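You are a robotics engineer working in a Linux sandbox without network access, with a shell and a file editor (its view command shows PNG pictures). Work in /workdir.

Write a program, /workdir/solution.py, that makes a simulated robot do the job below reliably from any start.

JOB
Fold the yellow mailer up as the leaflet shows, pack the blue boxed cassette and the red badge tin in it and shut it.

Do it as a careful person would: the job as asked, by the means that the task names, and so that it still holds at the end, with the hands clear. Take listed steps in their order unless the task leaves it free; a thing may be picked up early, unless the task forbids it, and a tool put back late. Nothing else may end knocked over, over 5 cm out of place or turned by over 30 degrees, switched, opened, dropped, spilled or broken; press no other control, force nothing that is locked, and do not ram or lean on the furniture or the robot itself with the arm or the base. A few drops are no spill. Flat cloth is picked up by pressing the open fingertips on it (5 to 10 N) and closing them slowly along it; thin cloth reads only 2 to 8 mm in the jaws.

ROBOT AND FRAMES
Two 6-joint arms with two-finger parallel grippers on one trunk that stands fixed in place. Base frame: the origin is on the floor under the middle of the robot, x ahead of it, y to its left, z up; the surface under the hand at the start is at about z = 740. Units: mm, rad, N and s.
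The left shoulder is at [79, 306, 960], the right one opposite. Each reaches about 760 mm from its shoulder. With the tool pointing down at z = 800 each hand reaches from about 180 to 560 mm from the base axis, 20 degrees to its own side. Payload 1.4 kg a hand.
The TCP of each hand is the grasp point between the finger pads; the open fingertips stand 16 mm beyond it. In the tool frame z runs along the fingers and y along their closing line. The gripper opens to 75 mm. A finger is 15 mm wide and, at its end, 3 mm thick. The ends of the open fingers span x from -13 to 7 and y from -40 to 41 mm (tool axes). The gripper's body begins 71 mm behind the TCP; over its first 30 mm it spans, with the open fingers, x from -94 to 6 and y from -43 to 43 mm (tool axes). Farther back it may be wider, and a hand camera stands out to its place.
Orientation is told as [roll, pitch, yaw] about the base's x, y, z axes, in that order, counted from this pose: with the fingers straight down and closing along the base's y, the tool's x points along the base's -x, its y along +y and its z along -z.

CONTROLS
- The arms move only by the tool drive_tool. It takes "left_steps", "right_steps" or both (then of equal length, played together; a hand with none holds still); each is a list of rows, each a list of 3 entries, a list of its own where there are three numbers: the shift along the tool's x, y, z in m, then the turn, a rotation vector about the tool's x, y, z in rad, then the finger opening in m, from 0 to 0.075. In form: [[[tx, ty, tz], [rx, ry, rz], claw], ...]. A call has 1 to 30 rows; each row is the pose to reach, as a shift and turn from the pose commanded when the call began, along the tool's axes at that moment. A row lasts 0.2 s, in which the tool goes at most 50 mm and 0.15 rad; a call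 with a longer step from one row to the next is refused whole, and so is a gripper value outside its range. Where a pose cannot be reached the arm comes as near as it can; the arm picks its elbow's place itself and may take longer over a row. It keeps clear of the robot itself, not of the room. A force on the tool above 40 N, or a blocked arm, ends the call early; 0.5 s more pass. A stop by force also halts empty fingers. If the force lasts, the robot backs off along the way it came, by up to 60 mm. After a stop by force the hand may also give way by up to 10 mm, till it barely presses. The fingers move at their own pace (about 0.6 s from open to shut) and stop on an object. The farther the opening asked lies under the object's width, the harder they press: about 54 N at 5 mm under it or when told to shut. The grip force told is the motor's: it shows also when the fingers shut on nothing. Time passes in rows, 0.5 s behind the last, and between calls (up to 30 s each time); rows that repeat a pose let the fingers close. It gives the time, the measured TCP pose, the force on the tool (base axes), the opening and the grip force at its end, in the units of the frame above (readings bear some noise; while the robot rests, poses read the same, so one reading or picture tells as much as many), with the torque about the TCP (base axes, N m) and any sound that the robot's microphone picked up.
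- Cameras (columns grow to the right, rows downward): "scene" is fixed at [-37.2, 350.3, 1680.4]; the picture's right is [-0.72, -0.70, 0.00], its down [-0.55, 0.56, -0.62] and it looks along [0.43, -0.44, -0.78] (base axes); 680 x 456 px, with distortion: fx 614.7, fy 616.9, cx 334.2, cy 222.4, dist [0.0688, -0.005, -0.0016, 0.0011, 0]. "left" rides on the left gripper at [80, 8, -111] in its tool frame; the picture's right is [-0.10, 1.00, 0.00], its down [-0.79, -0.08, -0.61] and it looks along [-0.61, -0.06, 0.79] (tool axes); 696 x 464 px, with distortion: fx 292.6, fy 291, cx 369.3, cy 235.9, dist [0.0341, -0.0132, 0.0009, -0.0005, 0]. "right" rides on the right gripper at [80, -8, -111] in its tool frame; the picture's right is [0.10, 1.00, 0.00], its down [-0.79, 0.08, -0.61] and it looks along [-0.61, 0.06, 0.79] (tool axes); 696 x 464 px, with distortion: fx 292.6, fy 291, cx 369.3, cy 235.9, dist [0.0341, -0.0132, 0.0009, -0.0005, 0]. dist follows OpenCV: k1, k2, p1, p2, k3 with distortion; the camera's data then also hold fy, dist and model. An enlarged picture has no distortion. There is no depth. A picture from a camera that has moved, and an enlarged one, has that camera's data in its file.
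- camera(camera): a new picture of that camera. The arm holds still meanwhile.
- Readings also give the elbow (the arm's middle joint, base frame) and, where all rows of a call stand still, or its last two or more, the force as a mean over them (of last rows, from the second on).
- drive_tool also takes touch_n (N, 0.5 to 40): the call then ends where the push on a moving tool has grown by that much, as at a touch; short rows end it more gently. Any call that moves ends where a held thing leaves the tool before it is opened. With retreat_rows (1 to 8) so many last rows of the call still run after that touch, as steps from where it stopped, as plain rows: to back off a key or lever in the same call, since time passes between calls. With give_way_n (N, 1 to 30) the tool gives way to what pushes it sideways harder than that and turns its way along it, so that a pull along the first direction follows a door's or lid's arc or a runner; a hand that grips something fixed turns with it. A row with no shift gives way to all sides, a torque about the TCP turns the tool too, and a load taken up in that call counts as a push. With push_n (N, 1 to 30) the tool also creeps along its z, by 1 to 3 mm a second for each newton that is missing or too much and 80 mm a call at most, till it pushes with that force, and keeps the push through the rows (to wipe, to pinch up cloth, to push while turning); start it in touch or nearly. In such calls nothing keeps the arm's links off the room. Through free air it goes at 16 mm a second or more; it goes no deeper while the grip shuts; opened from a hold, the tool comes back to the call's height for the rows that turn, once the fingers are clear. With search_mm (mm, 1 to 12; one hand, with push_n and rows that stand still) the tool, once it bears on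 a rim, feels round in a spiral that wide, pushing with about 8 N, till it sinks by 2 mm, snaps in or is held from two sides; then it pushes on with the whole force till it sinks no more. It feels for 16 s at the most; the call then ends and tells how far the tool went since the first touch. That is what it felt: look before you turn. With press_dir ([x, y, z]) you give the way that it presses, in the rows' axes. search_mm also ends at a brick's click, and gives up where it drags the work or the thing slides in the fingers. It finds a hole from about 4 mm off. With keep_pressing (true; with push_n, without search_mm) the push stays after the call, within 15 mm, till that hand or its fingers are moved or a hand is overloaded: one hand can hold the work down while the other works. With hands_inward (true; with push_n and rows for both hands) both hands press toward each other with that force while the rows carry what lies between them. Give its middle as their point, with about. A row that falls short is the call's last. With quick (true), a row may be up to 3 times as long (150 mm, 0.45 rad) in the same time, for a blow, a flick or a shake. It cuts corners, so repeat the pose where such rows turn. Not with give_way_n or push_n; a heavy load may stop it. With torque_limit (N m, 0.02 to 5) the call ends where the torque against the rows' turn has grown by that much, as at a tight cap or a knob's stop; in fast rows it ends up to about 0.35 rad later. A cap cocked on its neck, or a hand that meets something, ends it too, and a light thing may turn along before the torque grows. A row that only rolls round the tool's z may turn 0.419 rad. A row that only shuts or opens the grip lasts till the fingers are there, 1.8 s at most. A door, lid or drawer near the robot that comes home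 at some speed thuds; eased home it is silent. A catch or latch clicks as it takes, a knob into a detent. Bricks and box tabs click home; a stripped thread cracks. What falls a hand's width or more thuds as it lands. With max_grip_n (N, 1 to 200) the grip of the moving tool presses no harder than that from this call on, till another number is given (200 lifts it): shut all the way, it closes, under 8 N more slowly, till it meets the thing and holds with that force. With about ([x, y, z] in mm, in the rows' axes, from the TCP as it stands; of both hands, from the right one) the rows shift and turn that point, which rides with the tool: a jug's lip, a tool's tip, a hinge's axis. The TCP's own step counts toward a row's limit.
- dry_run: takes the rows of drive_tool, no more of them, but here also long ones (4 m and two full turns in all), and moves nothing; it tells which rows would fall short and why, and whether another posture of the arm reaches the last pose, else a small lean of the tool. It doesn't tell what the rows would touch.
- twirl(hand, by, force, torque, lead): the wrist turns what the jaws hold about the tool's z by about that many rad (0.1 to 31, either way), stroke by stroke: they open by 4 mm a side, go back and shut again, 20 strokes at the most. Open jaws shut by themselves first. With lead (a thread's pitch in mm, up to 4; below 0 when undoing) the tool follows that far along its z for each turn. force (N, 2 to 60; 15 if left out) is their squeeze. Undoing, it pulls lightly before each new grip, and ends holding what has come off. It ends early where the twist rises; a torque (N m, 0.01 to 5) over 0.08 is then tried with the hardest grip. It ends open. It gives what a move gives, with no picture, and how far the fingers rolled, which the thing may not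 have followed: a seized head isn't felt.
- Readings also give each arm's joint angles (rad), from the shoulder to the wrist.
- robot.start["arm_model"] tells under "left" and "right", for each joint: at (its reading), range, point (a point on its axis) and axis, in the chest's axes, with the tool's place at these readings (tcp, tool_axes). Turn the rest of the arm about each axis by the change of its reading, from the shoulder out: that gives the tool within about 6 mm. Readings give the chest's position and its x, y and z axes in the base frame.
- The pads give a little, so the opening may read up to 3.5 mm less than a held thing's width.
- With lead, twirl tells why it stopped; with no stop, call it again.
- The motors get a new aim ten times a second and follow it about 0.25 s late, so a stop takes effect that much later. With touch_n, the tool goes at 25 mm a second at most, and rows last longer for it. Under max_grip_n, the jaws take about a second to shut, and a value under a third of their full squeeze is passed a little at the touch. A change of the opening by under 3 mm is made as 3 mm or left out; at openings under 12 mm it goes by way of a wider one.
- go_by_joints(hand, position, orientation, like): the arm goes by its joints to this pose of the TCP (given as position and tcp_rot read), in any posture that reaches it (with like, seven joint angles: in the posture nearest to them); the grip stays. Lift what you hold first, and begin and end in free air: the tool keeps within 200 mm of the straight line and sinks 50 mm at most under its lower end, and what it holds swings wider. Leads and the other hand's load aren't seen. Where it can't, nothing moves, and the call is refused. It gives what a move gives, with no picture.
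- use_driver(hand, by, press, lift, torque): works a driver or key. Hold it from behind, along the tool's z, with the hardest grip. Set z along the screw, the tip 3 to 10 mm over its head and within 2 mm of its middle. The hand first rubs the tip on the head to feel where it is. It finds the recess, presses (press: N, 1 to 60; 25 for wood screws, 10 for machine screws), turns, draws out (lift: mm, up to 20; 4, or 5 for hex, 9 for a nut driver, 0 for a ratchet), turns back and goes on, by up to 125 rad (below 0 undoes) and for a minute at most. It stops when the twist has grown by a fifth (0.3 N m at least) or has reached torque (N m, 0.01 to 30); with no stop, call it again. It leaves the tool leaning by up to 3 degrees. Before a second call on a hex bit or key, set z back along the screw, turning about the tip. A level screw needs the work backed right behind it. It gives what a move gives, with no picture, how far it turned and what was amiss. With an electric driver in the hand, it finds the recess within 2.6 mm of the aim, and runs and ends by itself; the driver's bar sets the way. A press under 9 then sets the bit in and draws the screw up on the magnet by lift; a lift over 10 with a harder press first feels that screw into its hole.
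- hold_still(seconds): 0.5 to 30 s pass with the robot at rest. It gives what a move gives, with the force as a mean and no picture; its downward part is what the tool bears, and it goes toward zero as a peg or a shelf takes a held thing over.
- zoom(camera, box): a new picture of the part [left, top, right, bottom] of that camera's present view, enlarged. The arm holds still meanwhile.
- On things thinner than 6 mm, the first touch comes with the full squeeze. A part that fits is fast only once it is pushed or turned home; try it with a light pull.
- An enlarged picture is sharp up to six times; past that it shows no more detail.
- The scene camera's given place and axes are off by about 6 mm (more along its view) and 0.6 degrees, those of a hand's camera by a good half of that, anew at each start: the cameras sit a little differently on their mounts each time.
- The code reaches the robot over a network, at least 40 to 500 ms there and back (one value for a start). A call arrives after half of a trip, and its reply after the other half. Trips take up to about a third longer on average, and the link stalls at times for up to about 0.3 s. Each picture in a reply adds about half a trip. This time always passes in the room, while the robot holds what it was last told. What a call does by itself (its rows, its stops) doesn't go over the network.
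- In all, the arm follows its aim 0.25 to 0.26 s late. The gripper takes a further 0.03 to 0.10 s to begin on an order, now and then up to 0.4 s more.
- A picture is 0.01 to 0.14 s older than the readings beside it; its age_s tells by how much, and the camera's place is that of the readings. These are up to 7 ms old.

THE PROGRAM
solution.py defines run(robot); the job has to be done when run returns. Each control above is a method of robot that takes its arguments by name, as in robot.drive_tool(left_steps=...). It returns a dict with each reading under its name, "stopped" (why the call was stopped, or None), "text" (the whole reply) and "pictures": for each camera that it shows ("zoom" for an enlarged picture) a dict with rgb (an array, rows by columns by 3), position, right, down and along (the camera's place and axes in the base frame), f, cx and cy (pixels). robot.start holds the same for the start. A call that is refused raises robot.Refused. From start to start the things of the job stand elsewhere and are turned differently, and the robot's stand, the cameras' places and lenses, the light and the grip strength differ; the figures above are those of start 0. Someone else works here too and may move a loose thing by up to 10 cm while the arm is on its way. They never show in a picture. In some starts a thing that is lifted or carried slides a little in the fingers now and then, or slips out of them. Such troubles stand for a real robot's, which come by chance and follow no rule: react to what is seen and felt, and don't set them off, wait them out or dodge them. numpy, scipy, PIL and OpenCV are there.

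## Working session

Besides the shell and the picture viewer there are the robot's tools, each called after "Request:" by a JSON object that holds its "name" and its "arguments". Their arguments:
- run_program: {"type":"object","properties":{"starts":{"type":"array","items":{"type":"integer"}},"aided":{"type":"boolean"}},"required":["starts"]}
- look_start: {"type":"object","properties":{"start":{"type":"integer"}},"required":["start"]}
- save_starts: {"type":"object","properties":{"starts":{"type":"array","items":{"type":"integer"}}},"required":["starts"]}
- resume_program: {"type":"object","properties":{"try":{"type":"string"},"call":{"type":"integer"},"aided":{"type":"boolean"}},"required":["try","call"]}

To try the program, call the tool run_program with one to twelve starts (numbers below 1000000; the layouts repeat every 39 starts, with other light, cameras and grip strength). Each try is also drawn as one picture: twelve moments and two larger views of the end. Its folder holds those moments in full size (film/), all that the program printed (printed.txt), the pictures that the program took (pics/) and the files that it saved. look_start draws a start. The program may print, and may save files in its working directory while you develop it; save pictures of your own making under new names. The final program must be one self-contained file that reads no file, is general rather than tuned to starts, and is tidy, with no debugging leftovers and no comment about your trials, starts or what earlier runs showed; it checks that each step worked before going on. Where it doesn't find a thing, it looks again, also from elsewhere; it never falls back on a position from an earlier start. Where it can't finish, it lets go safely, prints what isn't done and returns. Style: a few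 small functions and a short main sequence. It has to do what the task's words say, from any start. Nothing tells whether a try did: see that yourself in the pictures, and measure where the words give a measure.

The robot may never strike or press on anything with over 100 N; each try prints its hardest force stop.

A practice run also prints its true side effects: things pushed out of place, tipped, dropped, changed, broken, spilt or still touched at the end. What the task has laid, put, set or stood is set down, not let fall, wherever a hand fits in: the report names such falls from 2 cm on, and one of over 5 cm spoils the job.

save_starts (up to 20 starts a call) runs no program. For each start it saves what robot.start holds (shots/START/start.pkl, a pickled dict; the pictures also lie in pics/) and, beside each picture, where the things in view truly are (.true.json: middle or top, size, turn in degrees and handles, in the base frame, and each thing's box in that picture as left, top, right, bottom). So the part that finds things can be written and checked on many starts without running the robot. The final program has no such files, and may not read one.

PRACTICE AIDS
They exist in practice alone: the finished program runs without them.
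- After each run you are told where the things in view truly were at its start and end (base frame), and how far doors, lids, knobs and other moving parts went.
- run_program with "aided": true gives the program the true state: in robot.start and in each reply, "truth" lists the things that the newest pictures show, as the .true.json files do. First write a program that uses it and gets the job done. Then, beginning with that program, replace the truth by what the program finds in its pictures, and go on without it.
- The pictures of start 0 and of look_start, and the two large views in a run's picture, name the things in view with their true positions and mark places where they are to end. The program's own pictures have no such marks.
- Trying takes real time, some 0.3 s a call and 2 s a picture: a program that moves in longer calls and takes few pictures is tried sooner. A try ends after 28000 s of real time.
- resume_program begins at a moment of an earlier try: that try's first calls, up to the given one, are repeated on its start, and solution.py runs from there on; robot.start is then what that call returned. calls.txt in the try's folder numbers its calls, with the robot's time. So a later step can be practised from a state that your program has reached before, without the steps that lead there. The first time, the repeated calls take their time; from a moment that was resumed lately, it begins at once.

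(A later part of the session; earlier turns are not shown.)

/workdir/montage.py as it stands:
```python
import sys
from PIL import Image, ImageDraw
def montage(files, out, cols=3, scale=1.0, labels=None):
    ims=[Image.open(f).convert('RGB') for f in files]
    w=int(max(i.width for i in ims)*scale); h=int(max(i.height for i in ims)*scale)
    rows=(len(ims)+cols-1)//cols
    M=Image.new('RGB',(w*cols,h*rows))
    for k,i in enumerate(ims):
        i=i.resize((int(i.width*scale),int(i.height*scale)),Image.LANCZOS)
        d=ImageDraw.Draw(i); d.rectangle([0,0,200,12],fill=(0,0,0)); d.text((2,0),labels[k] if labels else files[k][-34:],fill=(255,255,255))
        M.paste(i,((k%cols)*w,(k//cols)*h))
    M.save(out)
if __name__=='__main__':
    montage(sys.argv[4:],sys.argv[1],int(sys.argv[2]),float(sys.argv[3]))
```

```bash
cd /workdir; cat dev/b_vision.py
```

```text
# ---------------------------------------------------------------- pictures

class View:
    """A picture, its lens, and where the robot says that it was taken."""

    def __init__(self, camera, picture, joints, gaps):
        self.camera, self.joints, self.gaps = camera, joints, gaps
        self.told = frame(np.transpose([picture[k] for k in ('right', 'down', 'along')]), picture['position'])
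        self.focal = np.array([picture['f'], picture.get('fy') or picture['f']])
        self.centre = np.array([picture['cx'], picture['cy']])
        self.dist = np.array(picture['dist'] if 'dist' in picture else np.zeros(5), float)
        self.rgb = cv2.GaussianBlur(picture['rgb'].astype(np.float32), (0, 0), 0.7)
        self.size = np.array(self.rgb.shape[1::-1])
        _, green, blue = np.moveaxis(self.rgb, 2, 0)
        self.glow = green - blue
        self.yellow = self.glow / (green + blue + 15)

    def project(self, pose, points):
        """Pixels of points; those behind or far beside the camera land outside the picture."""
        p = carry(inv(pose), points)
        x, y = np.moveaxis(np.clip(p[..., :2] / np.maximum(p[..., 2:], 1e-3), -2, 2), -1, 0)
        k1, k2, p1, p2, k3 = self.dist
        r2 = np.minimum(x * x + y * y, 3)
        gain = 1 + r2 * (k1 + r2 * (k2 + r2 * k3))
        return self.centre + self.focal * np.stack([x * gain + 2 * p1 * x * y + p2 * (r2 + 2 * x * x),
                                                    y * gain + 2 * p2 * x * y + p1 * (r2 + 2 * y * y)], -1)

    def shows(self, pixels, margin=3):
        return ((pixels > margin) & (pixels < self.size - 1 - margin)).all(-1)


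def sample(image, pixels):
    return map_coordinates(image, [pixels[..., 1], pixels[..., 0]], order=1, mode='nearest')


def hidden_by_card(frames, eye, points, owner):
    hidden = np.zeros(len(points), bool)
    for k, t in enumerate(frames.values()):
        start, ends = carry(inv(t), eye), carry(inv(t), points)
        with np.errstate(divide='ignore', invalid='ignore'):
            part = start[2] / (start[2] - ends[:, 2])
            hit = start + part[:, None] * (ends - start)
            ahead = (part > 0) & ((1 - part) * np.linalg.norm(ends - start, axis=1) > 2)
        hidden |= ahead & (panel_at(hit) == k) & (owner != k)
    return hidden


def visible_edges(frames, eye):
    """Samples on the edges that bound the card as seen from eye: flat points, normals, panels."""
    side = np.array([np.sign(carry(inv(t), eye)[2]) for t in frames.values()])
    crease = EDGE_BEYOND >= 0
    keep = ~crease | (side[EDGE_OWNER] != side[EDGE_BEYOND])
    points = EDGE_POINTS + HALF_CARD * (side[EDGE_OWNER, None] * Z + 0.7 * crease[:, None] * EDGE_NORMALS)
    stack = np.array(list(frames.values()))[EDGE_OWNER]
    world = place(stack, points)
    facing = abs(np.sum(stack[:, :3, 2] * (world - eye), 1)) / np.linalg.norm(world - eye, axis=1)
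    keep &= (facing > 0.12) & ~hidden_by_card(frames, eye, place(stack, points - 2 * EDGE_NORMALS), EDGE_OWNER)
    keep &= ~hidden_by_card(frames, eye, world, EDGE_OWNER)
    return points[keep], EDGE_NORMALS[keep], EDGE_OWNER[keep]


def place(stack, points):
    return np.einsum('nij,nj->ni', stack[:, :3, :3], points) + stack[:, :3, 3]


def edge_strength(view, pixels, normals, steps):
    """How much the card seems to end at each of so many steps along the normals (0 to about 1)."""
    line = pixels[:, None] + normals[:, None] * np.arange(steps[0] - 2, steps[-1] + 2.1, 0.5)[:, None]
    yellow, glow = sample(view.yellow, line), sample(view.glow, line)
    drop = (glow[:, 3:-5] - glow[:, 5:-3]) / (glow[:, :-8].clip(0) + 10) + yellow[:, 3:-5] - yellow[:, 5:-3]
    return drop * np.clip((yellow[:, :-8] - 0.3) / 0.15, 0, 1)


def find_edges(view, pixels, normals, reach):
    """Offsets along the normals to the card's edges within reach, and which of them were found."""
    steps = np.arange(-np.ceil(reach.max()), np.ceil(reach.max()) + 0.1, 0.5)
    strength = edge_strength(view, pixels, normals, steps)
    best = np.argmax(np.minimum(strength, 0.35 + 0.2 * strength) * np.clip(1 - 0.5 * (steps / reach[:, None]) ** 2, 0, 1), 1)
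    best = np.clip(best, 1, len(steps) - 2)
    a, b, c = (strength[np.arange(len(best)), best + i] for i in (-1, 0, 1))
    offsets = steps[best] + 0.5 * np.clip(0.5 * (a - c) / np.minimum(a - 2 * b + c, -1e-6), -1, 1)
    return offsets, (b > 0.1) & (abs(offsets) < reach)


# ---------------------------------------------------------------- what is known of the scene

class World:
    """Mean and covariance of the mailer's pose and folds, the joints' errors and the cameras' errors."""

    BOX, FOLDS, SCENE = slice(0, 3), slice(3, 19), slice(43, 49)
    OFFSETS = {'left': slice(19, 25), 'right': slice(31, 37)}
    MOUNTS = {'left': slice(25, 31), 'right': slice(37, 43), 'scene': SCENE}
    JITTER = np.array([1.0, 1.0, 1.0, 0.3, 0.3, 0.3])

    def __init__(self, start):
        self.chains = {h: Chain(start['arm_model'][h], np.array(start['chest position'])) for h in self.OFFSETS}
        self.lens = {h: inv(read_pose(start, h)) @ View(h, start['pictures'][h], None, None).told for h in self.chains}
        arm = [0.8, 0.6, 0.6, 1.8, 1.8, 1.8, 3, 3, 3.5, 0.35, 0.35, 0.35]
        self.x = np.zeros(49)
        self.cov = np.diag(np.r_[15, 15, 4, [0.2] * 16, arm, arm, 5, 5, 8, 0.6, 0.6, 0.6] ** 2)

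    def box(self, x=None):
        x = self.x if x is None else x
        return shift(x[0], x[1], TABLE + HALF_CARD) @ turn(Z, x[2])

    def panels(self, x=None):
        return folded(self.box(x), (self.x if x is None else x)[self.FOLDS])

    def angle(self, name):
        return self.x[2 + NAMES.index(name)]

    def doubt(self, index, spread, value=None):
        """Something may have changed by about spread, or is now near value."""
        self.cov[index, index] += np.square(spread)
        if value is not None:
            self.x[index] = value

    def expect(self, name, angle, spread):
        self.doubt(2 + NAMES.index(name), spread, angle)

    def tool(self, hand, joints, x=None):
        """Where a tool truly is at these readings."""
        return self.chains[hand].pose(joints + (self.x if x is None else x)[self.OFFSETS[hand]])

    def camera(self, view, x=None):
        x = self.x if x is None else x
        mount = twist(x[self.MOUNTS[view.camera]])
        if view.camera == 'scene':
            return view.told @ mount
        return self.tool(view.camera, view.joints[view.camera], x) @ self.lens[view.camera] @ mount

    def hand_mask(self, view):
        """Where in the picture the hands and forearms are."""
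        mask = np.zeros(view.size[::-1], np.uint8)
        pose = self.camera(view)
        for hand, chain in self.chains.items():
            tool = self.tool(hand, view.joints[hand])
            pieces = [carry(tool, p) for p in hand_hulls(view.gaps[hand])[:4 if hand == view.camera else 6]]
            if hand != view.camera:
                joints = [carry(t, p) for t, p in zip(chain.links(view.joints[hand]), chain.points)]
                ball = 45 * np.r_[np.eye(3), -np.eye(3)]
                pieces += [np.r_[a + ball, b + ball] for a, b in zip(joints[1:4], joints[2:5])]
            for piece in pieces:
                piece = np.concatenate([piece + part * (piece[:, None] - piece) for part in (0.25, 0.5)]).reshape(-1, 3)
                piece = piece[carry(inv(pose), piece)[:, 2] > 15]
                if len(piece):
                    cv2.fillConvexPoly(mask, cv2.convexHull(view.project(pose, piece).astype(np.int32)), 1)
        return cv2.dilate(mask, np.ones((9, 9), np.uint8))

    def edges(self, view, mask, x, pose):
        """Visible edge samples: flat points, their panels, their pixels and their normals there."""
        frames = self.panels(x)
        points, normals, owner = visible_edges(frames, pose[:3, 3])
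        stack = np.array(list(frames.values()))[owner]
        pixels, out, along = (view.project(pose, place(stack, points + d))
                              for d in (0, normals / 2, np.cross(Z, normals) / 2))
        across = (along - pixels) @ [[0, 1], [-1, 0]]
        across *= (np.sign(np.sum(across * (out - pixels), 1)) / (np.linalg.norm(across, axis=1) + 1e-9))[:, None]
        keep = view.shows(pixels) & (sample(mask, pixels) == 0)
        return points[keep], owner[keep], pixels[keep], across[keep]

    def slopes(self, view, x, pose, points, owner):
        """How the pixels of these samples move with the state and with the picture's own jitter."""
        frames = self.panels(x)
        world = place(np.array(list(frames.values()))[owner], points)
        pixels = view.project(pose, world)
        jac = np.zeros((len(points), 2, len(x) + 6))
        for i in range(19):
            nudged = np.array(list(self.panels(x + 0.1 * (np.arange(len(x)) == i)).values()))
            jac[..., i] = (view.project(pose, place(nudged[owner], points)) - pixels) / 0.1
        for i in range(6):
            jac[..., len(x) + i] = (view.project(pose @ twist(0.1 * np.eye(6)[i]), world) - pixels) / 0.1
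        before = inv(self.camera(view, x))
        for i in np.r_[self.MOUNTS[view.camera], self.OFFSETS.get(view.camera, slice(0))]:
            move = before @ self.camera(view, x + 0.1 * (np.arange(len(x)) == i))
            jac[..., i] = jac[..., len(x):] @ np.r_[move[:3, 3], rotvec(move)] / 0.1
        return jac

    def fit(self, views):
        """Corrects the state by the card's edges in these pictures. Gives the share of edges found, by panel."""
        n = len(self.x)
        prior = np.r_[self.x, np.zeros(6 * len(views))]
        cov = np.diag(np.r_[np.zeros(n), np.tile(self.JITTER, len(views)) ** 2])
        cov[:n, :n] = self.cov
        state, stiffness, masks = prior.copy(), np.linalg.inv(cov), [self.hand_mask(v) for v in views]
        for narrowing in (1, 1, 0.7, 0.5, 0.3, 0.2, 0.1, 0.05, 0, 0):
            rows, offsets, reaches, noises, owners, hits = [], [], [], [], [], []
            for k, view in enumerate(views):
                own = slice(n + 6 * k, n + 6 * k + 6)
                pose = self.camera(view, state[:n]) @ twist(state[own])
                points, owner, pixels, across = self.edges(view, masks[k], state[:n], pose)
                if not len(points):
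                    continue
                slope = np.einsum('ni,nij->nj', across, self.slopes(view, state[:n], pose, points, owner))
                jac = np.zeros((len(points), len(state)))
                jac[:, :n], jac[:, own] = slope[:, :n], slope[:, n:]
                scale = np.linalg.norm(slope[:, n:n + 2], axis=1)
                reach = np.clip(3 * narrowing * np.sqrt(np.sum(jac @ cov * jac, 1)), 2 + scale, 50)
                offset, hit = find_edges(view, pixels, across, reach)
                for part, values in zip((rows, offsets, reaches, noises, owners, hits),
                                        (jac, offset, reach, 1 + scale, owner, hit)):
                    part.append(values)
            if not rows:
                return {}
            jac, offset, reach, noise, owner, hit = map(np.concatenate, (rows, offsets, reaches, noises, owners, hits))
            step = np.zeros(len(state))
            for tolerance in (1, 0.5, 0.3, 0.3, 0.3):
                weight = hit / (1 + ((offset - jac @ step) / (tolerance * reach)) ** 2) ** 2
                weight /= noise ** 2 + (0.5 * reach * (narrowing > 0)) ** 2
                information = stiffness + jac.T * weight @ jac
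                step = np.linalg.solve(information, jac.T * weight @ offset - stiffness @ (state - prior))
            state += step
        self.x, self.cov = state[:n], np.linalg.inv(information)[:n, :n]
        good = hit & (abs(offset - jac @ step) < 0.7 * noise)
        return {NAMES[k]: (good[owner == k].sum(), (owner == k).sum()) for k in np.unique(owner)}

    def locate(self, views):
        """Fits the pictures; where that fails, seeks the mailer farther off. Gives the edges found, by panel."""
        before = self.x.copy(), self.cov.copy()
        for reach, turned in ((0, 0), (120, 40)):
            if reach:
                self.search(views, reach, turned)
            found = self.fit(views)
            good, total = np.sum([(0, 0), *found.values()], 0)
            if good > max(0.5 * total, 30):
                return found
            self.x, self.cov = before[0].copy(), before[1].copy()
        return {}

    def search(self, views, reach, turned):
        """Seeks the mailer's place within reach (mm, degrees) by where the pictures are yellow."""
        frames = folded(shift(z=TABLE + HALF_CARD), self.x[self.FOLDS])
        points = place(np.array(list(frames.values()))[panel_at(CARD_POINTS)], CARD_POINTS)
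        maps = []
        for view in views:
            pose = self.camera(view)
            votes = np.where(view.yellow > 0.3, 1.0, -1.0) * (self.hand_mask(view) == 0)
            votes[[0, -1]] = votes[:, [0, -1]] = 0
            maps.append((view, pose, cv2.blur(votes, (5, 5))))
        best = self.x[:3]
        for spans, steps in (((reach, reach, turned), (20, 20, 10)), ((20, 20, 10), (5, 5, 2.5))):
            xs, ys, yaws = (b + np.arange(-(a // s), a // s + 1) * s for b, a, s in zip(best, spans, steps))
            places = np.array([(x, y, 0) for x in xs for y in ys])
            scores = np.array([sum(sample(votes, view.project(pose, places[:, None] + carry(turn(Z, yaw), points))).sum(1)
                                   for view, pose, votes in maps) for yaw in yaws])
            i, k = np.unravel_index(scores.argmax(), scores.shape)
            best = np.r_[places[k, :2], yaws[i]]
        self.cov[:3], self.cov[:, :3] = 0, 0
        self.doubt(np.arange(3), (10, 10, 3), best)

    def fit_fingertips(self, view):
        """Corrects a hand camera's mount by where it sees the open fingertips. Tells whether it saw both."""
        tips = np.array([(6.5, s * (view.gaps[view.camera] / 2 + 1.5), 15.3) for s in (-1, 1)])
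        mount = self.MOUNTS[view.camera]

        def pixels(x):
            return view.project(self.lens[view.camera] @ twist(x[mount]), tips).ravel()
        seen = [fingertip(view, guess) for guess in pixels(self.x).reshape(2, 2)]
        if any(p is None for p in seen):
            return False
        return self.correct(pixels, np.ravel(seen), 0.7)

    def touched(self, hand, joints, gap, height):
        """Corrects an arm's errors by the height at which its fingertips bear on something."""
        ends = np.concatenate([finger[:4] for finger in hand_hulls(gap)[:2]])
        self.correct(lambda x: carry(self.tool(hand, joints, x), ends)[:, 2].min(keepdims=True), height, 0.8)

    def correct(self, predict, seen, noise):
        """Takes in a measurement unless it is implausible."""
        now = predict(self.x)
        jac = np.transpose([(predict(self.x + 0.1 * e) - now) / 0.1 for e in np.eye(len(self.x))])
        error, spread = seen - now, jac @ self.cov @ jac.T + noise ** 2 * np.eye(len(now))
        if error @ np.linalg.solve(spread, error) > 25:
            return False
        gain = self.cov @ jac.T @ np.linalg.inv(spread)
        self.x, self.cov = self.x + gain @ error, self.cov - gain @ jac @ self.cov
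        return True


def fingertip(view, guess):
    """The apex of the dark finger that points up the picture near guess, or None."""
    u, v = np.round(guess).astype(int) - 30
    patch = cv2.resize(view.rgb[v:v + 70, u:u + 60, 0], None, fx=4, fy=4, interpolation=cv2.INTER_CUBIC)
    ground, finger = np.median(patch[:60]), np.percentile(patch[-30:], 8)
    _, labels = cv2.connectedComponents((patch < (ground + finger) / 2).astype(np.uint8))
    blob = labels == np.bincount(labels[-1][labels[-1] > 0], minlength=2).argmax()
    rows, columns = np.nonzero(blob)
    if finger > 0.6 * ground or not len(rows) or not 0 < rows.min() < 230 or not 40 < blob[rows.min() + 40].sum() < 88:
        return None
    return u + columns[rows < rows.min() + 10].mean() / 4 - 0.375, v + rows.min() / 4 - 0.5
```

Request:
{"name": "resume_program", "arguments": {"try": "031_start1", "call": 271, "aided": true}}

```text
start 1: the program ran to its end; ended at 614 s after 70 calls; force stops 0; side effects: none; picture: runs/034_start1/film.png
truly, at the start (base frame, mm): yellow mailer middle [380.0, -99.0, 741.0], turned -87.0 degrees; blue boxed cassette middle [346.0, 243.0, 783.0], turned -89.0 degrees; yellow mailer inside top [384.0, -98.0, 743.0], turned -87.0 degrees; red badge tin middle [313.0, -359.0, 749.0], turned 164.0 degrees; yellow mailer left front ear middle [290.0, 0.0, 741.0], turned to -0.0 degrees (shut 90.0, open 0.0); yellow mailer left wall top middle [371.0, 49.0, 741.0], turned to 0.0 degrees (shut 90.0, open 0.0); yellow mailer left inner wall middle [369.0, 82.0, 741.0], turned to 0.0 degrees (shut 90.0, open 0.0); yellow mailer left outer wall middle [373.0, 15.0, 741.0], turned to -0.0 degrees (shut 90.0, open 0.0); yellow mailer right front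 ear middle [303.0, -207.0, 741.0], turned to -0.0 degrees (shut 90.0, open 0.0); yellow mailer right outer wall middle [387.0, -213.0, 741.0], turned to -0.0 degrees (shut 90.0, open 0.0); yellow mailer right wall top middle [389.0, -246.0, 741.0], turned to 0.0 degrees (shut 90.0, open 0.0); yellow mailer front wall middle [296.0, -104.0, 741.0], turned to 0.0 degrees (shut 90.0, open 0.0); yellow mailer right inner wall middle [391.0, -280.0, 741.0], turned to 0.0 degrees (shut 90.0, open 0.0); yellow mailer left back ear middle [456.0, 10.0, 741.0], turned to 0.0 degrees (shut 90.0, open 0.0); yellow mailer right back ear middle [469.0, -197.0, 741.0], turned to 0.0 degrees (shut 90.0, open 0.0); cassette stand middle [346.0, 243.0, 750.0], turned -89.0 degrees
truly, at the end (base frame, mm): yellow mailer middle [394.0, -187.0, 741.0], turned -93.0 degrees; blue boxed cassette middle [346.0, 243.0, 783.0], turned -89.0 degrees; yellow mailer inside top [398.0, -188.0, 743.0], turned -93.0 degrees; red badge tin middle [313.0, -442.0, 749.0], turned 163.0 degrees; yellow mailer right inner wall middle [388.0, -287.0, 810.0], turned to 71.1 degrees (shut 90.0, open 0.0); yellow mailer right wall top middle [387.0, -311.0, 791.0], turned to 27.8 degrees (shut 90.0, open 0.0); yellow mailer right lid wing middle [462.0, -286.0, 853.0], turned to 1.2 degrees (shut 90.0, open 0.0); yellow mailer left inner wall middle [403.0, -17.0, 766.0], turned to 48.8 degrees (shut 90.0, open 0.0); yellow mailer left lid wing middle [473.0, -97.0, 853.0], turned to 0.1 degrees (shut 90.0, open 0.0); yellow mailer right outer wall middle [388.0, -291.0, 765.0], turned to 49.1 degrees (shut 90.0, open 0.0); yellow mailer right front ear middle [357.0, -267.0, 772.0], turned to 85.0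 degrees (shut 90.0, open 0.0); yellow mailer left front ear middle [363.0, -93.0, 772.0], turned to 57.6 degrees (shut 90.0, open 0.0); yellow mailer left wall top middle [402.0, -40.0, 743.0], turned to -1.0 degrees (shut 90.0, open 0.0); yellow mailer left outer wall middle [400.0, -74.0, 742.0], turned to 1.2 degrees (shut 90.0, open 0.0); yellow mailer left back ear middle [431.0, -106.0, 772.0], turned to 82.7 degrees (shut 90.0, open 0.0); yellow mailer tuck flap middle [479.0, -192.0, 928.0], turned to 29.3 degrees (shut 90.0, open 0.0)
truly, parts that move: yellow mailer left front ear turns from 90 (shut) to 0 (open) degrees: -0 at the start, -0 to 57.6 on the way, 57.6 at the end; yellow mailer left wall top turns from 90 (shut) to 0 (open) degrees: 0 at the start, -1 to 12.3 on the way, -1 at the end; yellow mailer left inner wall turns from 90 (shut) to 0 (open) degrees: 0 at the start, 0 to 52.8 on the way, 48.8 at the end; yellow mailer left outer wall turns from 90 (shut) to 0 (open) degrees: -0 at the start, -0 to 16.2 on the way, 1.2 at the end; yellow mailer right front ear turns from 90 (shut) to 0 (open) degrees: -0 at the start, -0 to 96.7 on the way, 85 at the end; yellow mailer right outer wall turns from 90 (shut) to 0 (open) degrees: -0 at the start, -0 to 91.3 on the way, 49.1 at the end; yellow mailer right wall top turns from 90 (shut) to 0 (open) degrees: 0 at the start, 0 to 57.1 on the way, 27.8 at the end; yellow mailer front wall turns from 90 (shut) to 0 (open) degrees: 0 at the start, 0 to 92.7 on the way, 85.5 at the end
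```

```bash
cd /workdir; cat runs/034_start1/log.txt; ls runs/034_start1/pics | tail -30
```

```text
resumed ('031_start1', 271) 1.0235563268947416
[286] back r tips [ 80. -36. 200.  80. -36. 200.] aim-pose [-11.  -4.  -9.] F [9. 1. 1.] gap 0.0 front=88 back=82 lid=-4 tuck=36 front earR=71 back earR=85 front earL=57 back earL=86 [([392.0, -185.0, 741.0], -92.0, 0)]
[289] fit1 r found [248 324] box [ 387.3 -178.7  -90.9] err [-4.7  6.3  1.1] tilt 0 front 88/88 back 85/83 lid -15/-14 front earR 70/71 back earR 85/85 front earL 57/57 back earL 87/86
[296] lifted r tips [  -3. -157.   68.   -3. -157.   68.] aim-pose [-2.  3.  2.] F [ 3. -6. -3.] gap 0.0 front=86 back=83 lid=-14 front earR=72 back earR=85 outerR=22 topR=10 innerR=48 front earL=57 back earL=86 [([393.0, -186.0, 741.0], -91.0, 0)]
[298] up r tips [ -1. -92.  57.  -2. -57.  91.] aim-pose [-3. -2. -2.] F [ 3. -6. -3.] gap 49.0 front=80 back=83 lid=-14 front earR=90 back earR=90 outerR=90 topR=10 innerR=43 front earL=57 back earL=86 [([393.0, -186.0, 741.0], -91.0, 0)]
[300] over r tips [  3. -84.  37.   1. -47.  52.] aim-pose [-7. -1. -5.] F [-1. -2.  6.] gap 39.7 front=80 back=83 lid=-14 front earR=95 back earR=98 outerR=91 topR=12 innerR=108 front earL=57 back earL=86 [([393.0, -186.0, 741.0], -91.0, 0)]
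[302] down r tips [  4. -85.  32.   3. -68.  32.] aim-pose [-8. -3. -4.] F [-3. -1.  4.] gap 17.0 front=81 back=83 lid=-14 front earR=90 back earR=90 outerR=90 topR=39 innerR=127 front earL=57 back earL=86 [([393.0, -186.0, 741.0], -91.0, 0)]
[304] squeezed r tips [  3. -84.  32.   3. -75.  32.] aim-pose [-8.  0. -4.] F [ 2. -2. -0.] gap 8.3 front=81 back=83 lid=-14 front earR=90 back earR=90 outerR=90 topR=57 innerR=122 front earL=57 back earL=86 [([393.0, -186.0, 741.0], -91.0, 0)]
[308] fit3 r found 0 box [ 387.3 -178.7  -90.9] err [-5.7  9.3  0.1] tilt 0 front 88/81! back 85/83 lid -15/-14 front earR 90/85! back earR 90/85! outerR 90/51! topR 90/28! innerR 90/71! front earL 57/57 back earL 87/86
[324] lifted l tips [ -7. 152.  72.  -7. 152.  72.] aim-pose [ 2.  1. -2.] F [ 4.  0. -5.] gap 0.0 front=83 back=84 front earR=93 back earR=90 outerR=51 topR=32 innerR=88 front earL=57 back earL=86 outerL=16 topL=12 innerL=53 [([394.0, -187.0, 743.0], -93.0, 1)]
[326] up l tips [ -6.  53. 108.  -2.  86.  71.] aim-pose [ -1.   7. -17.] F [-3.  5.  2.] gap 49.3 front=84 back=84 front earR=92 outerR=50 topR=32 innerR=88 front earL=58 back earL=86 innerL=49 [([394.0, -187.0, 741.0], -93.0, 0)]
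[328] over l tips [-2. 35. 67.  0. 73. 49.] aim-pose [ -4.  13. -19.] F [-6.  6.  2.] gap 42.2 front=84 back=85 lid=-14 front earR=93 outerR=50 innerR=88 front earL=58 back earL=85 innerL=49 [([394.0, -187.0, 741.0], -93.0, 0)]
[330] down l tips [-1. 64. 43. -1. 73. 42.] aim-pose [ -4.  10. -15.] F [-4.  7.  1.] gap 9.0 front=85 back=86 front earR=93 outerR=50 topR=32 innerR=88 front earL=58 back earL=83 innerL=49 [([394.0, -187.0, 741.0], -93.0, 0)]
[332] squeezed l tips [-2. 71. 40. -2. 71. 40.] aim-pose [ -3.   8. -12.] F [0. 2. 1.] gap 0.0 front=85 back=86 front earR=94 outerR=50 topR=32 innerR=89 front earL=58 back earL=83 innerL=49 [([394.0, -187.0, 741.0], -93.0, 0)]
[336] fit5 l found 0 box [ 387.3 -178.8  -90.9] err [-6.7  8.2  2.1] tilt 0 front 81/86! back 85/86 lid -15/-14 front earR 85/93! outerR 51/49 topR 28/32! innerR 71/89! front earL 90/58! back earL 90/83! outerL 90/1! innerL 90/49!
334_left.json
334_left.png
337_right.json
337_right.png
344_right.json
344_right.png
346_right.json
346_right.png
348_right.json
348_right.png
351_right.json
351_right.png
353_right.json
353_right.png
357_right.json
357_right.png
374_left.json
374_left.png
376_left.json
376_left.png
378_left.json
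378_left.png
380_left.json
380_left.png
382_left.json
382_left.png
386_left.json
386_left.png
```

View /workdir/runs/034_start1/film.png

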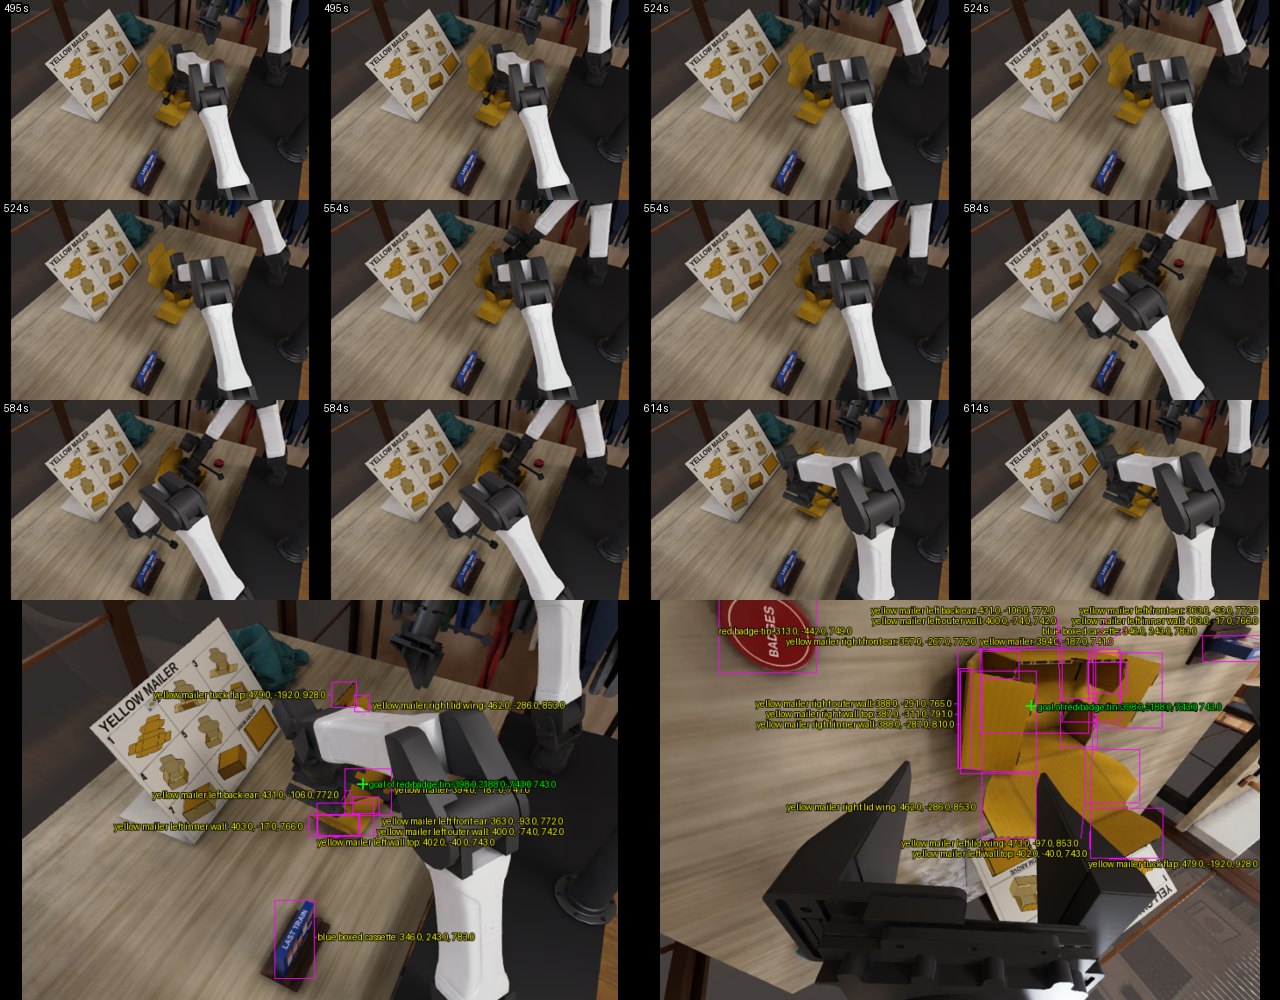

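```bash
cd /workdir; p=runs/034_start1/pics; python3 montage.py /tmp/m.jpg 3 0.75 $p/344_right.png $p/346_right.png $p/348_right.png $p/351_right.png $p/353_right.png $p/357_right.png $p/374_left.png $p/376_left.png $p/378_left.png; grep -n -i -E "click|sound|heard" runs/034_start1/calls.txt | head; tail -80 runs/034_start1/calls.txt | cut -c1-200 | head -50
```

```text
262 480.0 s drive_tool
263 480.2 s camera
264 482.3 s drive_tool
265 483.2 s go_by_joints
266 484.9 s drive_tool
267 488.3 s drive_tool
268 491.7 s drive_tool
269 493.5 s drive_tool
270 494.6 s drive_tool
271 497.0 s drive_tool
272 498.8 s drive_tool
273 499.8 s go_by_joints
274 503.1 s drive_tool
275 504.9 s drive_tool
276 506.6 s drive_tool
277 507.8 s drive_tool
278 508.9 s drive_tool
279 511.3 s drive_tool
280 514.6 s drive_tool
281 518.5 s drive_tool
282 520.3 s drive_tool
283 523.6 s drive_tool
284 525.6 s drive_tool
285 529.0 s drive_tool
286 529.2 s camera
287 532.2 s drive_tool
288 534.2 s drive_tool
289 534.4 s camera
290 536.0 s drive_tool
291 537.5 s drive_tool
292 538.7 s drive_tool
293 539.8 s drive_tool
294 541.0 s drive_tool
295 544.3 s drive_tool
296 544.6 s camera
297 548.0 s drive_tool
298 548.3 s camera
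299 550.7 s drive_tool
300 551.0 s camera
301 553.8 s drive_tool
302 554.1 s camera
303 556.3 s drive_tool
304 556.6 s camera
305 558.5 s drive_tool
306 560.0 s drive_tool
307 562.0 s drive_tool
308 562.2 s camera
309 564.3 s drive_tool
310 565.4 s go_by_joints
311 566.9 s drive_tool
```

View /tmp/m.jpg

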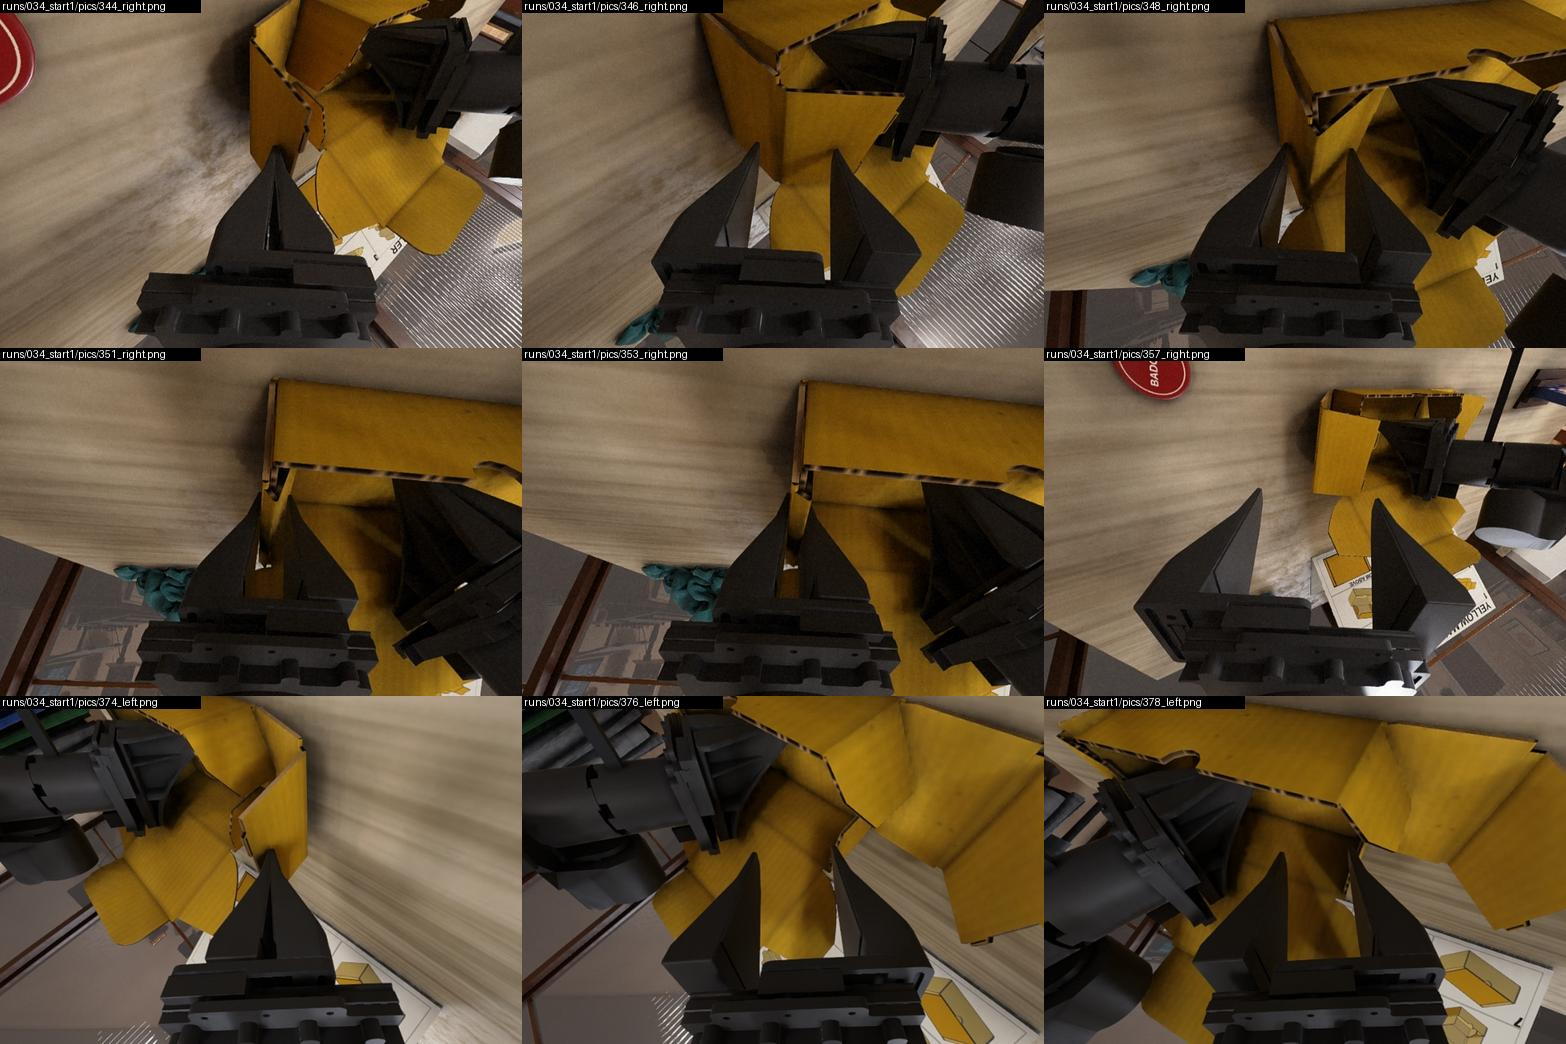

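```bash
cd /workdir; ls runs | tail -12; grep -h -E "bent|fit" runs/030_start1/log.txt runs/031_start1/log.txt | cut -c1-330 | tail -24; cat dev/mock.py; cat /tmp/t1.py
```

```text
025_start13
026_start13
027_start0
027_start1
027_start6
028_start1
029_start0
030_start1
031_start1
032_start1
033_start1
034_start1
[304] fit15 r found [177 240] box [ 372.  -167.5  -90.2] err [-7.   6.5  0.8] tilt 0 front 78/74 back 75/75 lid -21/-22 front earR 82/84 back earR -21/-20 front earL -7/-6 back earL -22/-22 innerL 24/24
[309] bent r tips [ 37. -47.  21.  37. -47.  21.] aim-pose [ 3. -1. -1.] F [-4.  0.  4.] gap 0.0 front=74 back=75 lid=-22 front earR=84 back earR=156 front earL=-6 back earL=-22 [([379.0, -174.0, 741.0], -91.0, 0)]
[312] fit16 r found [145 245] box [ 376.  -167.6  -90.6] err [-3.   6.4  0.4] tilt 0 front 78/73! back 75/75 lid -21/-22 front earR 82/72! back earR 82/83 front earL -7/-6 back earL -22/-22 innerL 24/24
[324] bent l tips [-36.  49.  20. -36.  49.  20.] aim-pose [ 0. -2.  0.] F [1. 1. 0.] gap 0.0 front=76 back=75 lid=-22 front earR=72 back earR=83 front earL=140 back earL=-22 innerL=24 [([379.0, -174.0, 741.0], -91.0, 0)]
[327] fit18 l found 0 box [ 376.  -167.6  -90.6] err [-3.   6.4  0.4] tilt 0 front 73/76 back 75/75 lid -21/-22 front earR 72/72 back earR 82/83 innerR 23/23 front earL 83/73! back earL -22/-22
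[332] bent l tips [35. 48. 19. 35. 48. 19.] aim-pose [ 2.  1. -1.] F [-5.  4.  3.] gap 0.0 front=76 back=69 lid=-22 front earR=72 back earR=83 front earL=73 back earL=152 [([379.0, -174.0, 741.0], -91.0, 0)]
[335] fit20 l found 0 box [ 376.  -167.6  -90.6] err [-3.   6.4  0.4] tilt 0 front 73/73 back 75/69! lid -21/-22 front earR 72/72 back earR 82/83 innerR 23/23 front earL 73/65! back earL 83/83
[168] fit1 r found [146 163] box [380.  -84.2 178.6] err [-9.   3.8  0.6] tilt 0 front 24/25 tuck 29/29
[180] bent r tips [-33. -12.  25. -33. -12.  25.] aim-pose [15. 10.  3.] F [ -5. -14.   9.] gap 0.0 front=25 back=151 lid=-48 tuck=12 back earR=-46 back earL=-46 [([389.0, -89.0, 741.0], 178.0, 0)]
[186] fit2 lr found [283 376] box [385.5 -82.6 178.7] err [-3.5  6.4  0.7] tilt 0 front 24/25 back 86/87 lid -25/-25 tuck 23/22 back earR -15/-24! back earL -24/-24
[193] fit3 l found [ 93 118] box [384.3 -82.5 178.9] err [-4.7  6.5  0.9] tilt 0 front 24/25 back 86/87 lid -25/-25 tuck 23/22 back earL -24/-24 innerL 24/24
[203] bent l tips [-32.  11.  27. -32.  11.  27.] aim-pose [17. -9.  0.] F [-3. 10.  8.] gap 0.0 front=147 back=86 lid=-25 front earR=-28 back earR=-24 front earL=-28 back earL=-24 [([389.0, -90.0, 741.0], 178.0, 0)]
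[210] fit4 lr found [282 365] box [382.5 -87.7 178.4] err [-6.5  1.3  0.4] tilt 0 front 86/88 back 86/86 lid -24/-25 tuck 23/22 front earR -15/-13 front earL -13/-13 back earL -24/-24 innerL 24/24
[220] fit5 lr found [479 701] box [ 377.1 -169.6  -91.3] err [-6.9  5.4  0.7] tilt 0 front earR -13/-13 back earR -27/-24 innerR 23/23 front earL -13/-13 back earL -24/-24 innerL 24/24
[229] bent r tips [-36. -47.  20. -36. -47.  20.] aim-pose [-1.  3.  3.] F [ 6. -3. -3.] gap 0.0 front=79 back=79 lid=-26 front earR=156 back earR=-24 innerR=23 front earL=-13 back earL=-24 [([387.0, -174.0, 741.0], -91.0, 0)]
[232] fit6 r found [135 256] box [ 378.8 -166.3  -90.2] err [-8.2  7.7  0.8] tilt 0 front 83/79! back 85/79! lid -24/-26 front earR 83/85 back earR -27/-24 front earL -13/-13 back earL -24/-24 innerL 24/24
[238] bent r tips [ 36. -47.  20.  36. -47.  20.] aim-pose [ 2. -1.  0.] F [ 2. -1.  1.] gap 0.0 front=79 back=76 lid=-26 front earR=85 back earR=153 front earL=-13 back earL=-24 [([387.0, -174.0, 741.0], -92.0, 0)]
[241] fit7 r found [164 245] box [ 383.4 -165.8  -90.4] err [-3.6  8.2  1.6] tilt 0 front 78/77 back 75/76 lid -24/-26 front earR 83/71! back earR 85/85 front earL -13/-13 back earL -24/-24 innerL 24/24
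[252] bent l tips [-36.  49.  20. -36.  49.  20.] aim-pose [-0. -1.  0.] F [ 4. -1.  1.] gap 0.0 front=80 back=76 lid=-26 front earR=71 back earR=85 front earL=141 back earL=-24 innerL=24 [([387.0, -174.0, 741.0], -91.0, 0)]
[255] fit8 l found [158 221] box [ 382.6 -171.5  -90.3] err [-4.4  2.5  0.7] tilt 0 front 78/80 back 75/76 lid -24/-26 front earR 71/71 back earR 85/85 innerR 23/23 front earL 75/73 back earL -24/-24
[260] bent l tips [36. 48. 19. 36. 48. 19.] aim-pose [ 2.  1. -1.] F [-6.  5.  3.] gap 0.0 front=80 back=73 lid=-25 front earR=71 back earR=85 front earL=73 back earL=158 [([387.0, -174.0, 741.0], -91.0, 0)]
[263] fit9 l found [150 223] box [ 387.4 -173.7  -89.9] err [0.4 0.3 1.1] tilt 0 front 78/80 back 74/73 lid -24/-25 front earR 71/71 back earR 85/85 innerR 23/23 front earL 75/57! back earL 87/86
[286] fit11 r found 0 box [ 387.4 -173.7  -89.9] err [-3.6  4.3  1.1] tilt 0 front 89/76! back 89/73! lid -24/-25 front earR 90/85! back earR 90/85! outerR 90/8! innerR 90/41! front earL 57/57 back earL 87/86
[308] fit13 l found 0 box [ 387.4 -173.7  -89.9] err [-1.6  2.3 -0.9] tilt 0 front 89/75! back 89/74! lid -24/-25 front earR 85/85 back earR 85/85 outerR 8/8 topR 90/60! innerR 41/41 front earL 90/74! back earL 90/86 topL 90/18! innerL 90/66!
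"""offline: perfect robot, reports reach and clearance per calling function"""
import inspect, collections
from scipy.spatial import ConvexHull
exec(open('/workdir/dev/off.py').read())
import os
for f in ('d_fold','e_pack'):
    if os.path.exists(f'/workdir/dev/{f}.py'): exec(open(f'/workdir/dev/{f}.py').read())
def watch(*a,**k): pass
def grid(outline):
    lo,hi=outline.min(0),outline.max(0)
    g=np.stack(np.meshgrid(np.arange(lo[0],hi[0],6),np.arange(lo[1],hi[1],6)),-1).reshape(-1,2)
    g=g[[cv2.pointPolygonTest(outline.astype(np.float32),tuple(p),False)>=0 for p in g]]
    return np.c_[g,0*g[:,0]]
CLOUD={n:np.r_[grid(PANELS[n][3]),EDGE_POINTS[EDGE_OWNER==k]] for k,n in enumerate(NAMES)}
PIECES=['finger','finger','body','wrist','camera','stalk']
EQ=[ConvexHull(p).equations for p in hand_hulls(0)]
def surface(p):
    w=np.random.RandomState(0).dirichlet(np.ones(len(p))*.15,150); return np.r_[p,w@p]
def depth(tool,gap,pts):
    q=carry(inv(tool),pts); out=[]
    for k,e in enumerate(EQ):
        qq=q-(0,(gap/2,-gap/2,0,0,0,0)[k],0)
        out.append(-(qq@e[:,:3].T+e[:,3]).max(1).min())
    return out
def nm(n): return n if isinstance(n,str) else n[0]+'LR'[n[1]>0]
class Mock(Rig):
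    def __init__(self,start,box,stand=None):
        self.world=World(start); self.note(start); self.command=dict(self.joints); self.opening={h:75. for h in HANDS}
        self.world.x[:3]=box; self.found=collections.OrderedDict(); self.rows=0; self.pics=0; self.hit=True; self.carrying=False
        self.obst={} if stand is None else {'cassette':np.array([(stand[0]+a,stand[1]+b,818) for a in (-9,9) for b in range(-55,56,5)]),'stand':np.array([(stand[0]+a,stand[1]+b,760) for a in range(-35,36,10) for b in range(-65,66,10)])}
    def where(self):
        st=[f for f in inspect.stack(0) if f.filename=='<string>' and f.function not in ('where','move','swing','play','settle','press','<lambda>','<dictcomp>','<module>','set_crease')]
        return '<'.join(f'{f.function}:{f.lineno}' for f in st[:2])
    def put(self,w,k,v): d=self.found.setdefault(w,{}); d[k]=max(d.get(k,-1e9),v)
    def play(self,tracks,**o):
        w=self.where(); W=self.world
        obst={nm(n):carry(t,CLOUD[n]) for n,t in W.panels().items() if n!='base'}|self.obst
        n=len(next(iter(tracks.values()))); self.rows+=n+2.5*np.ceil(n/30)+2
        for i in range(n):
            for h,t in tracks.items():
                d,a=apart(W.chains[h].pose(self.command[h]),W.chains[h].pose(t[i][0]))
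                if d>50 or a>8.5: self.put(w,'STEP',max(d,a))
                self.command[h],self.opening[h]=t[i]
            self.joints=dict(self.command); self.gaps=dict(self.opening)
            for h in tracks:
                ch=W.chains[h]; q=self.joints[h]; m=np.minimum(q-ch.limits[0],ch.limits[1]-q)
                if m.min()<8: self.put(w,f'{h[0]}:J{JOINTS[m.argmin()]+1}',-m.min())
                if q[2]>self.ELBOW[1] or q[2]<self.ELBOW[0]: self.put(w,f'{h[0]}:elbow',q[2])
                if not self.hit: continue
                T=self.pose(h); g=self.gaps[h]
                for k,p in enumerate(hand_hulls(g)):
                    z=carry(T,p[4:] if k<2 else p)[:,2].min()-TABLE
                    if z<8: self.put(w,f'{h[0]}:{PIECES[k]}/table',-z)
                for k,p in enumerate(hand_hulls(g)):
                    q=carry(T,surface(p)); q=q[(q[:,2]<905)&(q[:,2]>790)&(abs(q[:,1])<470)]
                    if len(q) and q[:,0].min()<185: self.put(w,f'{h[0]}:{PIECES[k]}/shelf',185-q[:,0].min())
                O=OTHER[h]; other={'hand':np.concatenate([carry(self.pose(O),surface(p)) for p in hand_hulls(self.gaps[O])])} if np.linalg.norm(T[:3,3]-self.pose(O)[:3,3])<330 else {}
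                for name,pts in (obst|other).items():
                    for k,d in enumerate(depth(T,g,pts)):
                        if d>(-10 if name in('hand','cassette','stand') else -3): self.put(w,f'{h[0]}:{PIECES[k]}/{name}',d)
    ELBOW=(-1e9,1e9)
    def wait(self,t): self.rows+=5*t
    def rebase(self,h): self.rows+=6
    def look(self,*c):
        self.pics+=len(c); W=self.world
        if W.angle('front ear' and ('front ear',-1))>50 and W.angle(('outer',1))<5 and not hasattr(self,'sag'):
            self.sag=1; W.expect('back',73,1); W.expect('lid',-25,1); W.expect('front',76,1)
        return {}
    def report(self,least=0,only=None):
        for w,d in self.found.items():
            t=' '.join(f'{k}={v:.0f}' for k,v in d.items() if (v>least or ':J' in k or 'cass' in k) and not (only and k[0]!=only and '/' in k))
            if t: print(w,t)
        self.found.clear(); print('time',self.rows*.2,'pics',self.pics)
World.touched=lambda *a: None
exec(open('/workdir/dev/mock.py').read())
import sys
L={0:((363,-133,-58),(447,196),(370,-445)),1:((380,-99,-87),(346,243),(313,-359)),7:((464,51,-108),(552,429),(472,-216)),6:((462,-41,-73),(520,282),(484,-416)),13:((407,22,-157),(438,248),(407,-373)),17:((438,22,37),(420,410),(420,-220)),12:((349,81,-126),(390,349),(408,-276))}
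for k in map(int,sys.argv[1:]):
    box,stand,tin=L[k]
    r=Mock(load(k),box,stand); print('=====',k)
    ahead = max(375, min(box[0], tin[0]) - 25); middle, last = min(-110, stand[1] - 375), min(-55, stand[1] - 405)
    try:
        stand_back(r,*HANDS); park_tin(r,tin,min(middle - 300, last - 280))
        prepare(r,ahead,stand[1]); raise_walls(r)
        turn_box(r,lying(ahead,last,-90))
        fold_sides(r)
    except Failed as e: print('FAILED',e)
    for w in list(r.found):
        if w.startswith(('bend_ear','roll_side','turn_box')): r.found[w]={a:b for a,b in r.found[w].items() if not any(t in a for t in ('ear','inner','wing','lid','front','back'))}
    r.report(4)
```

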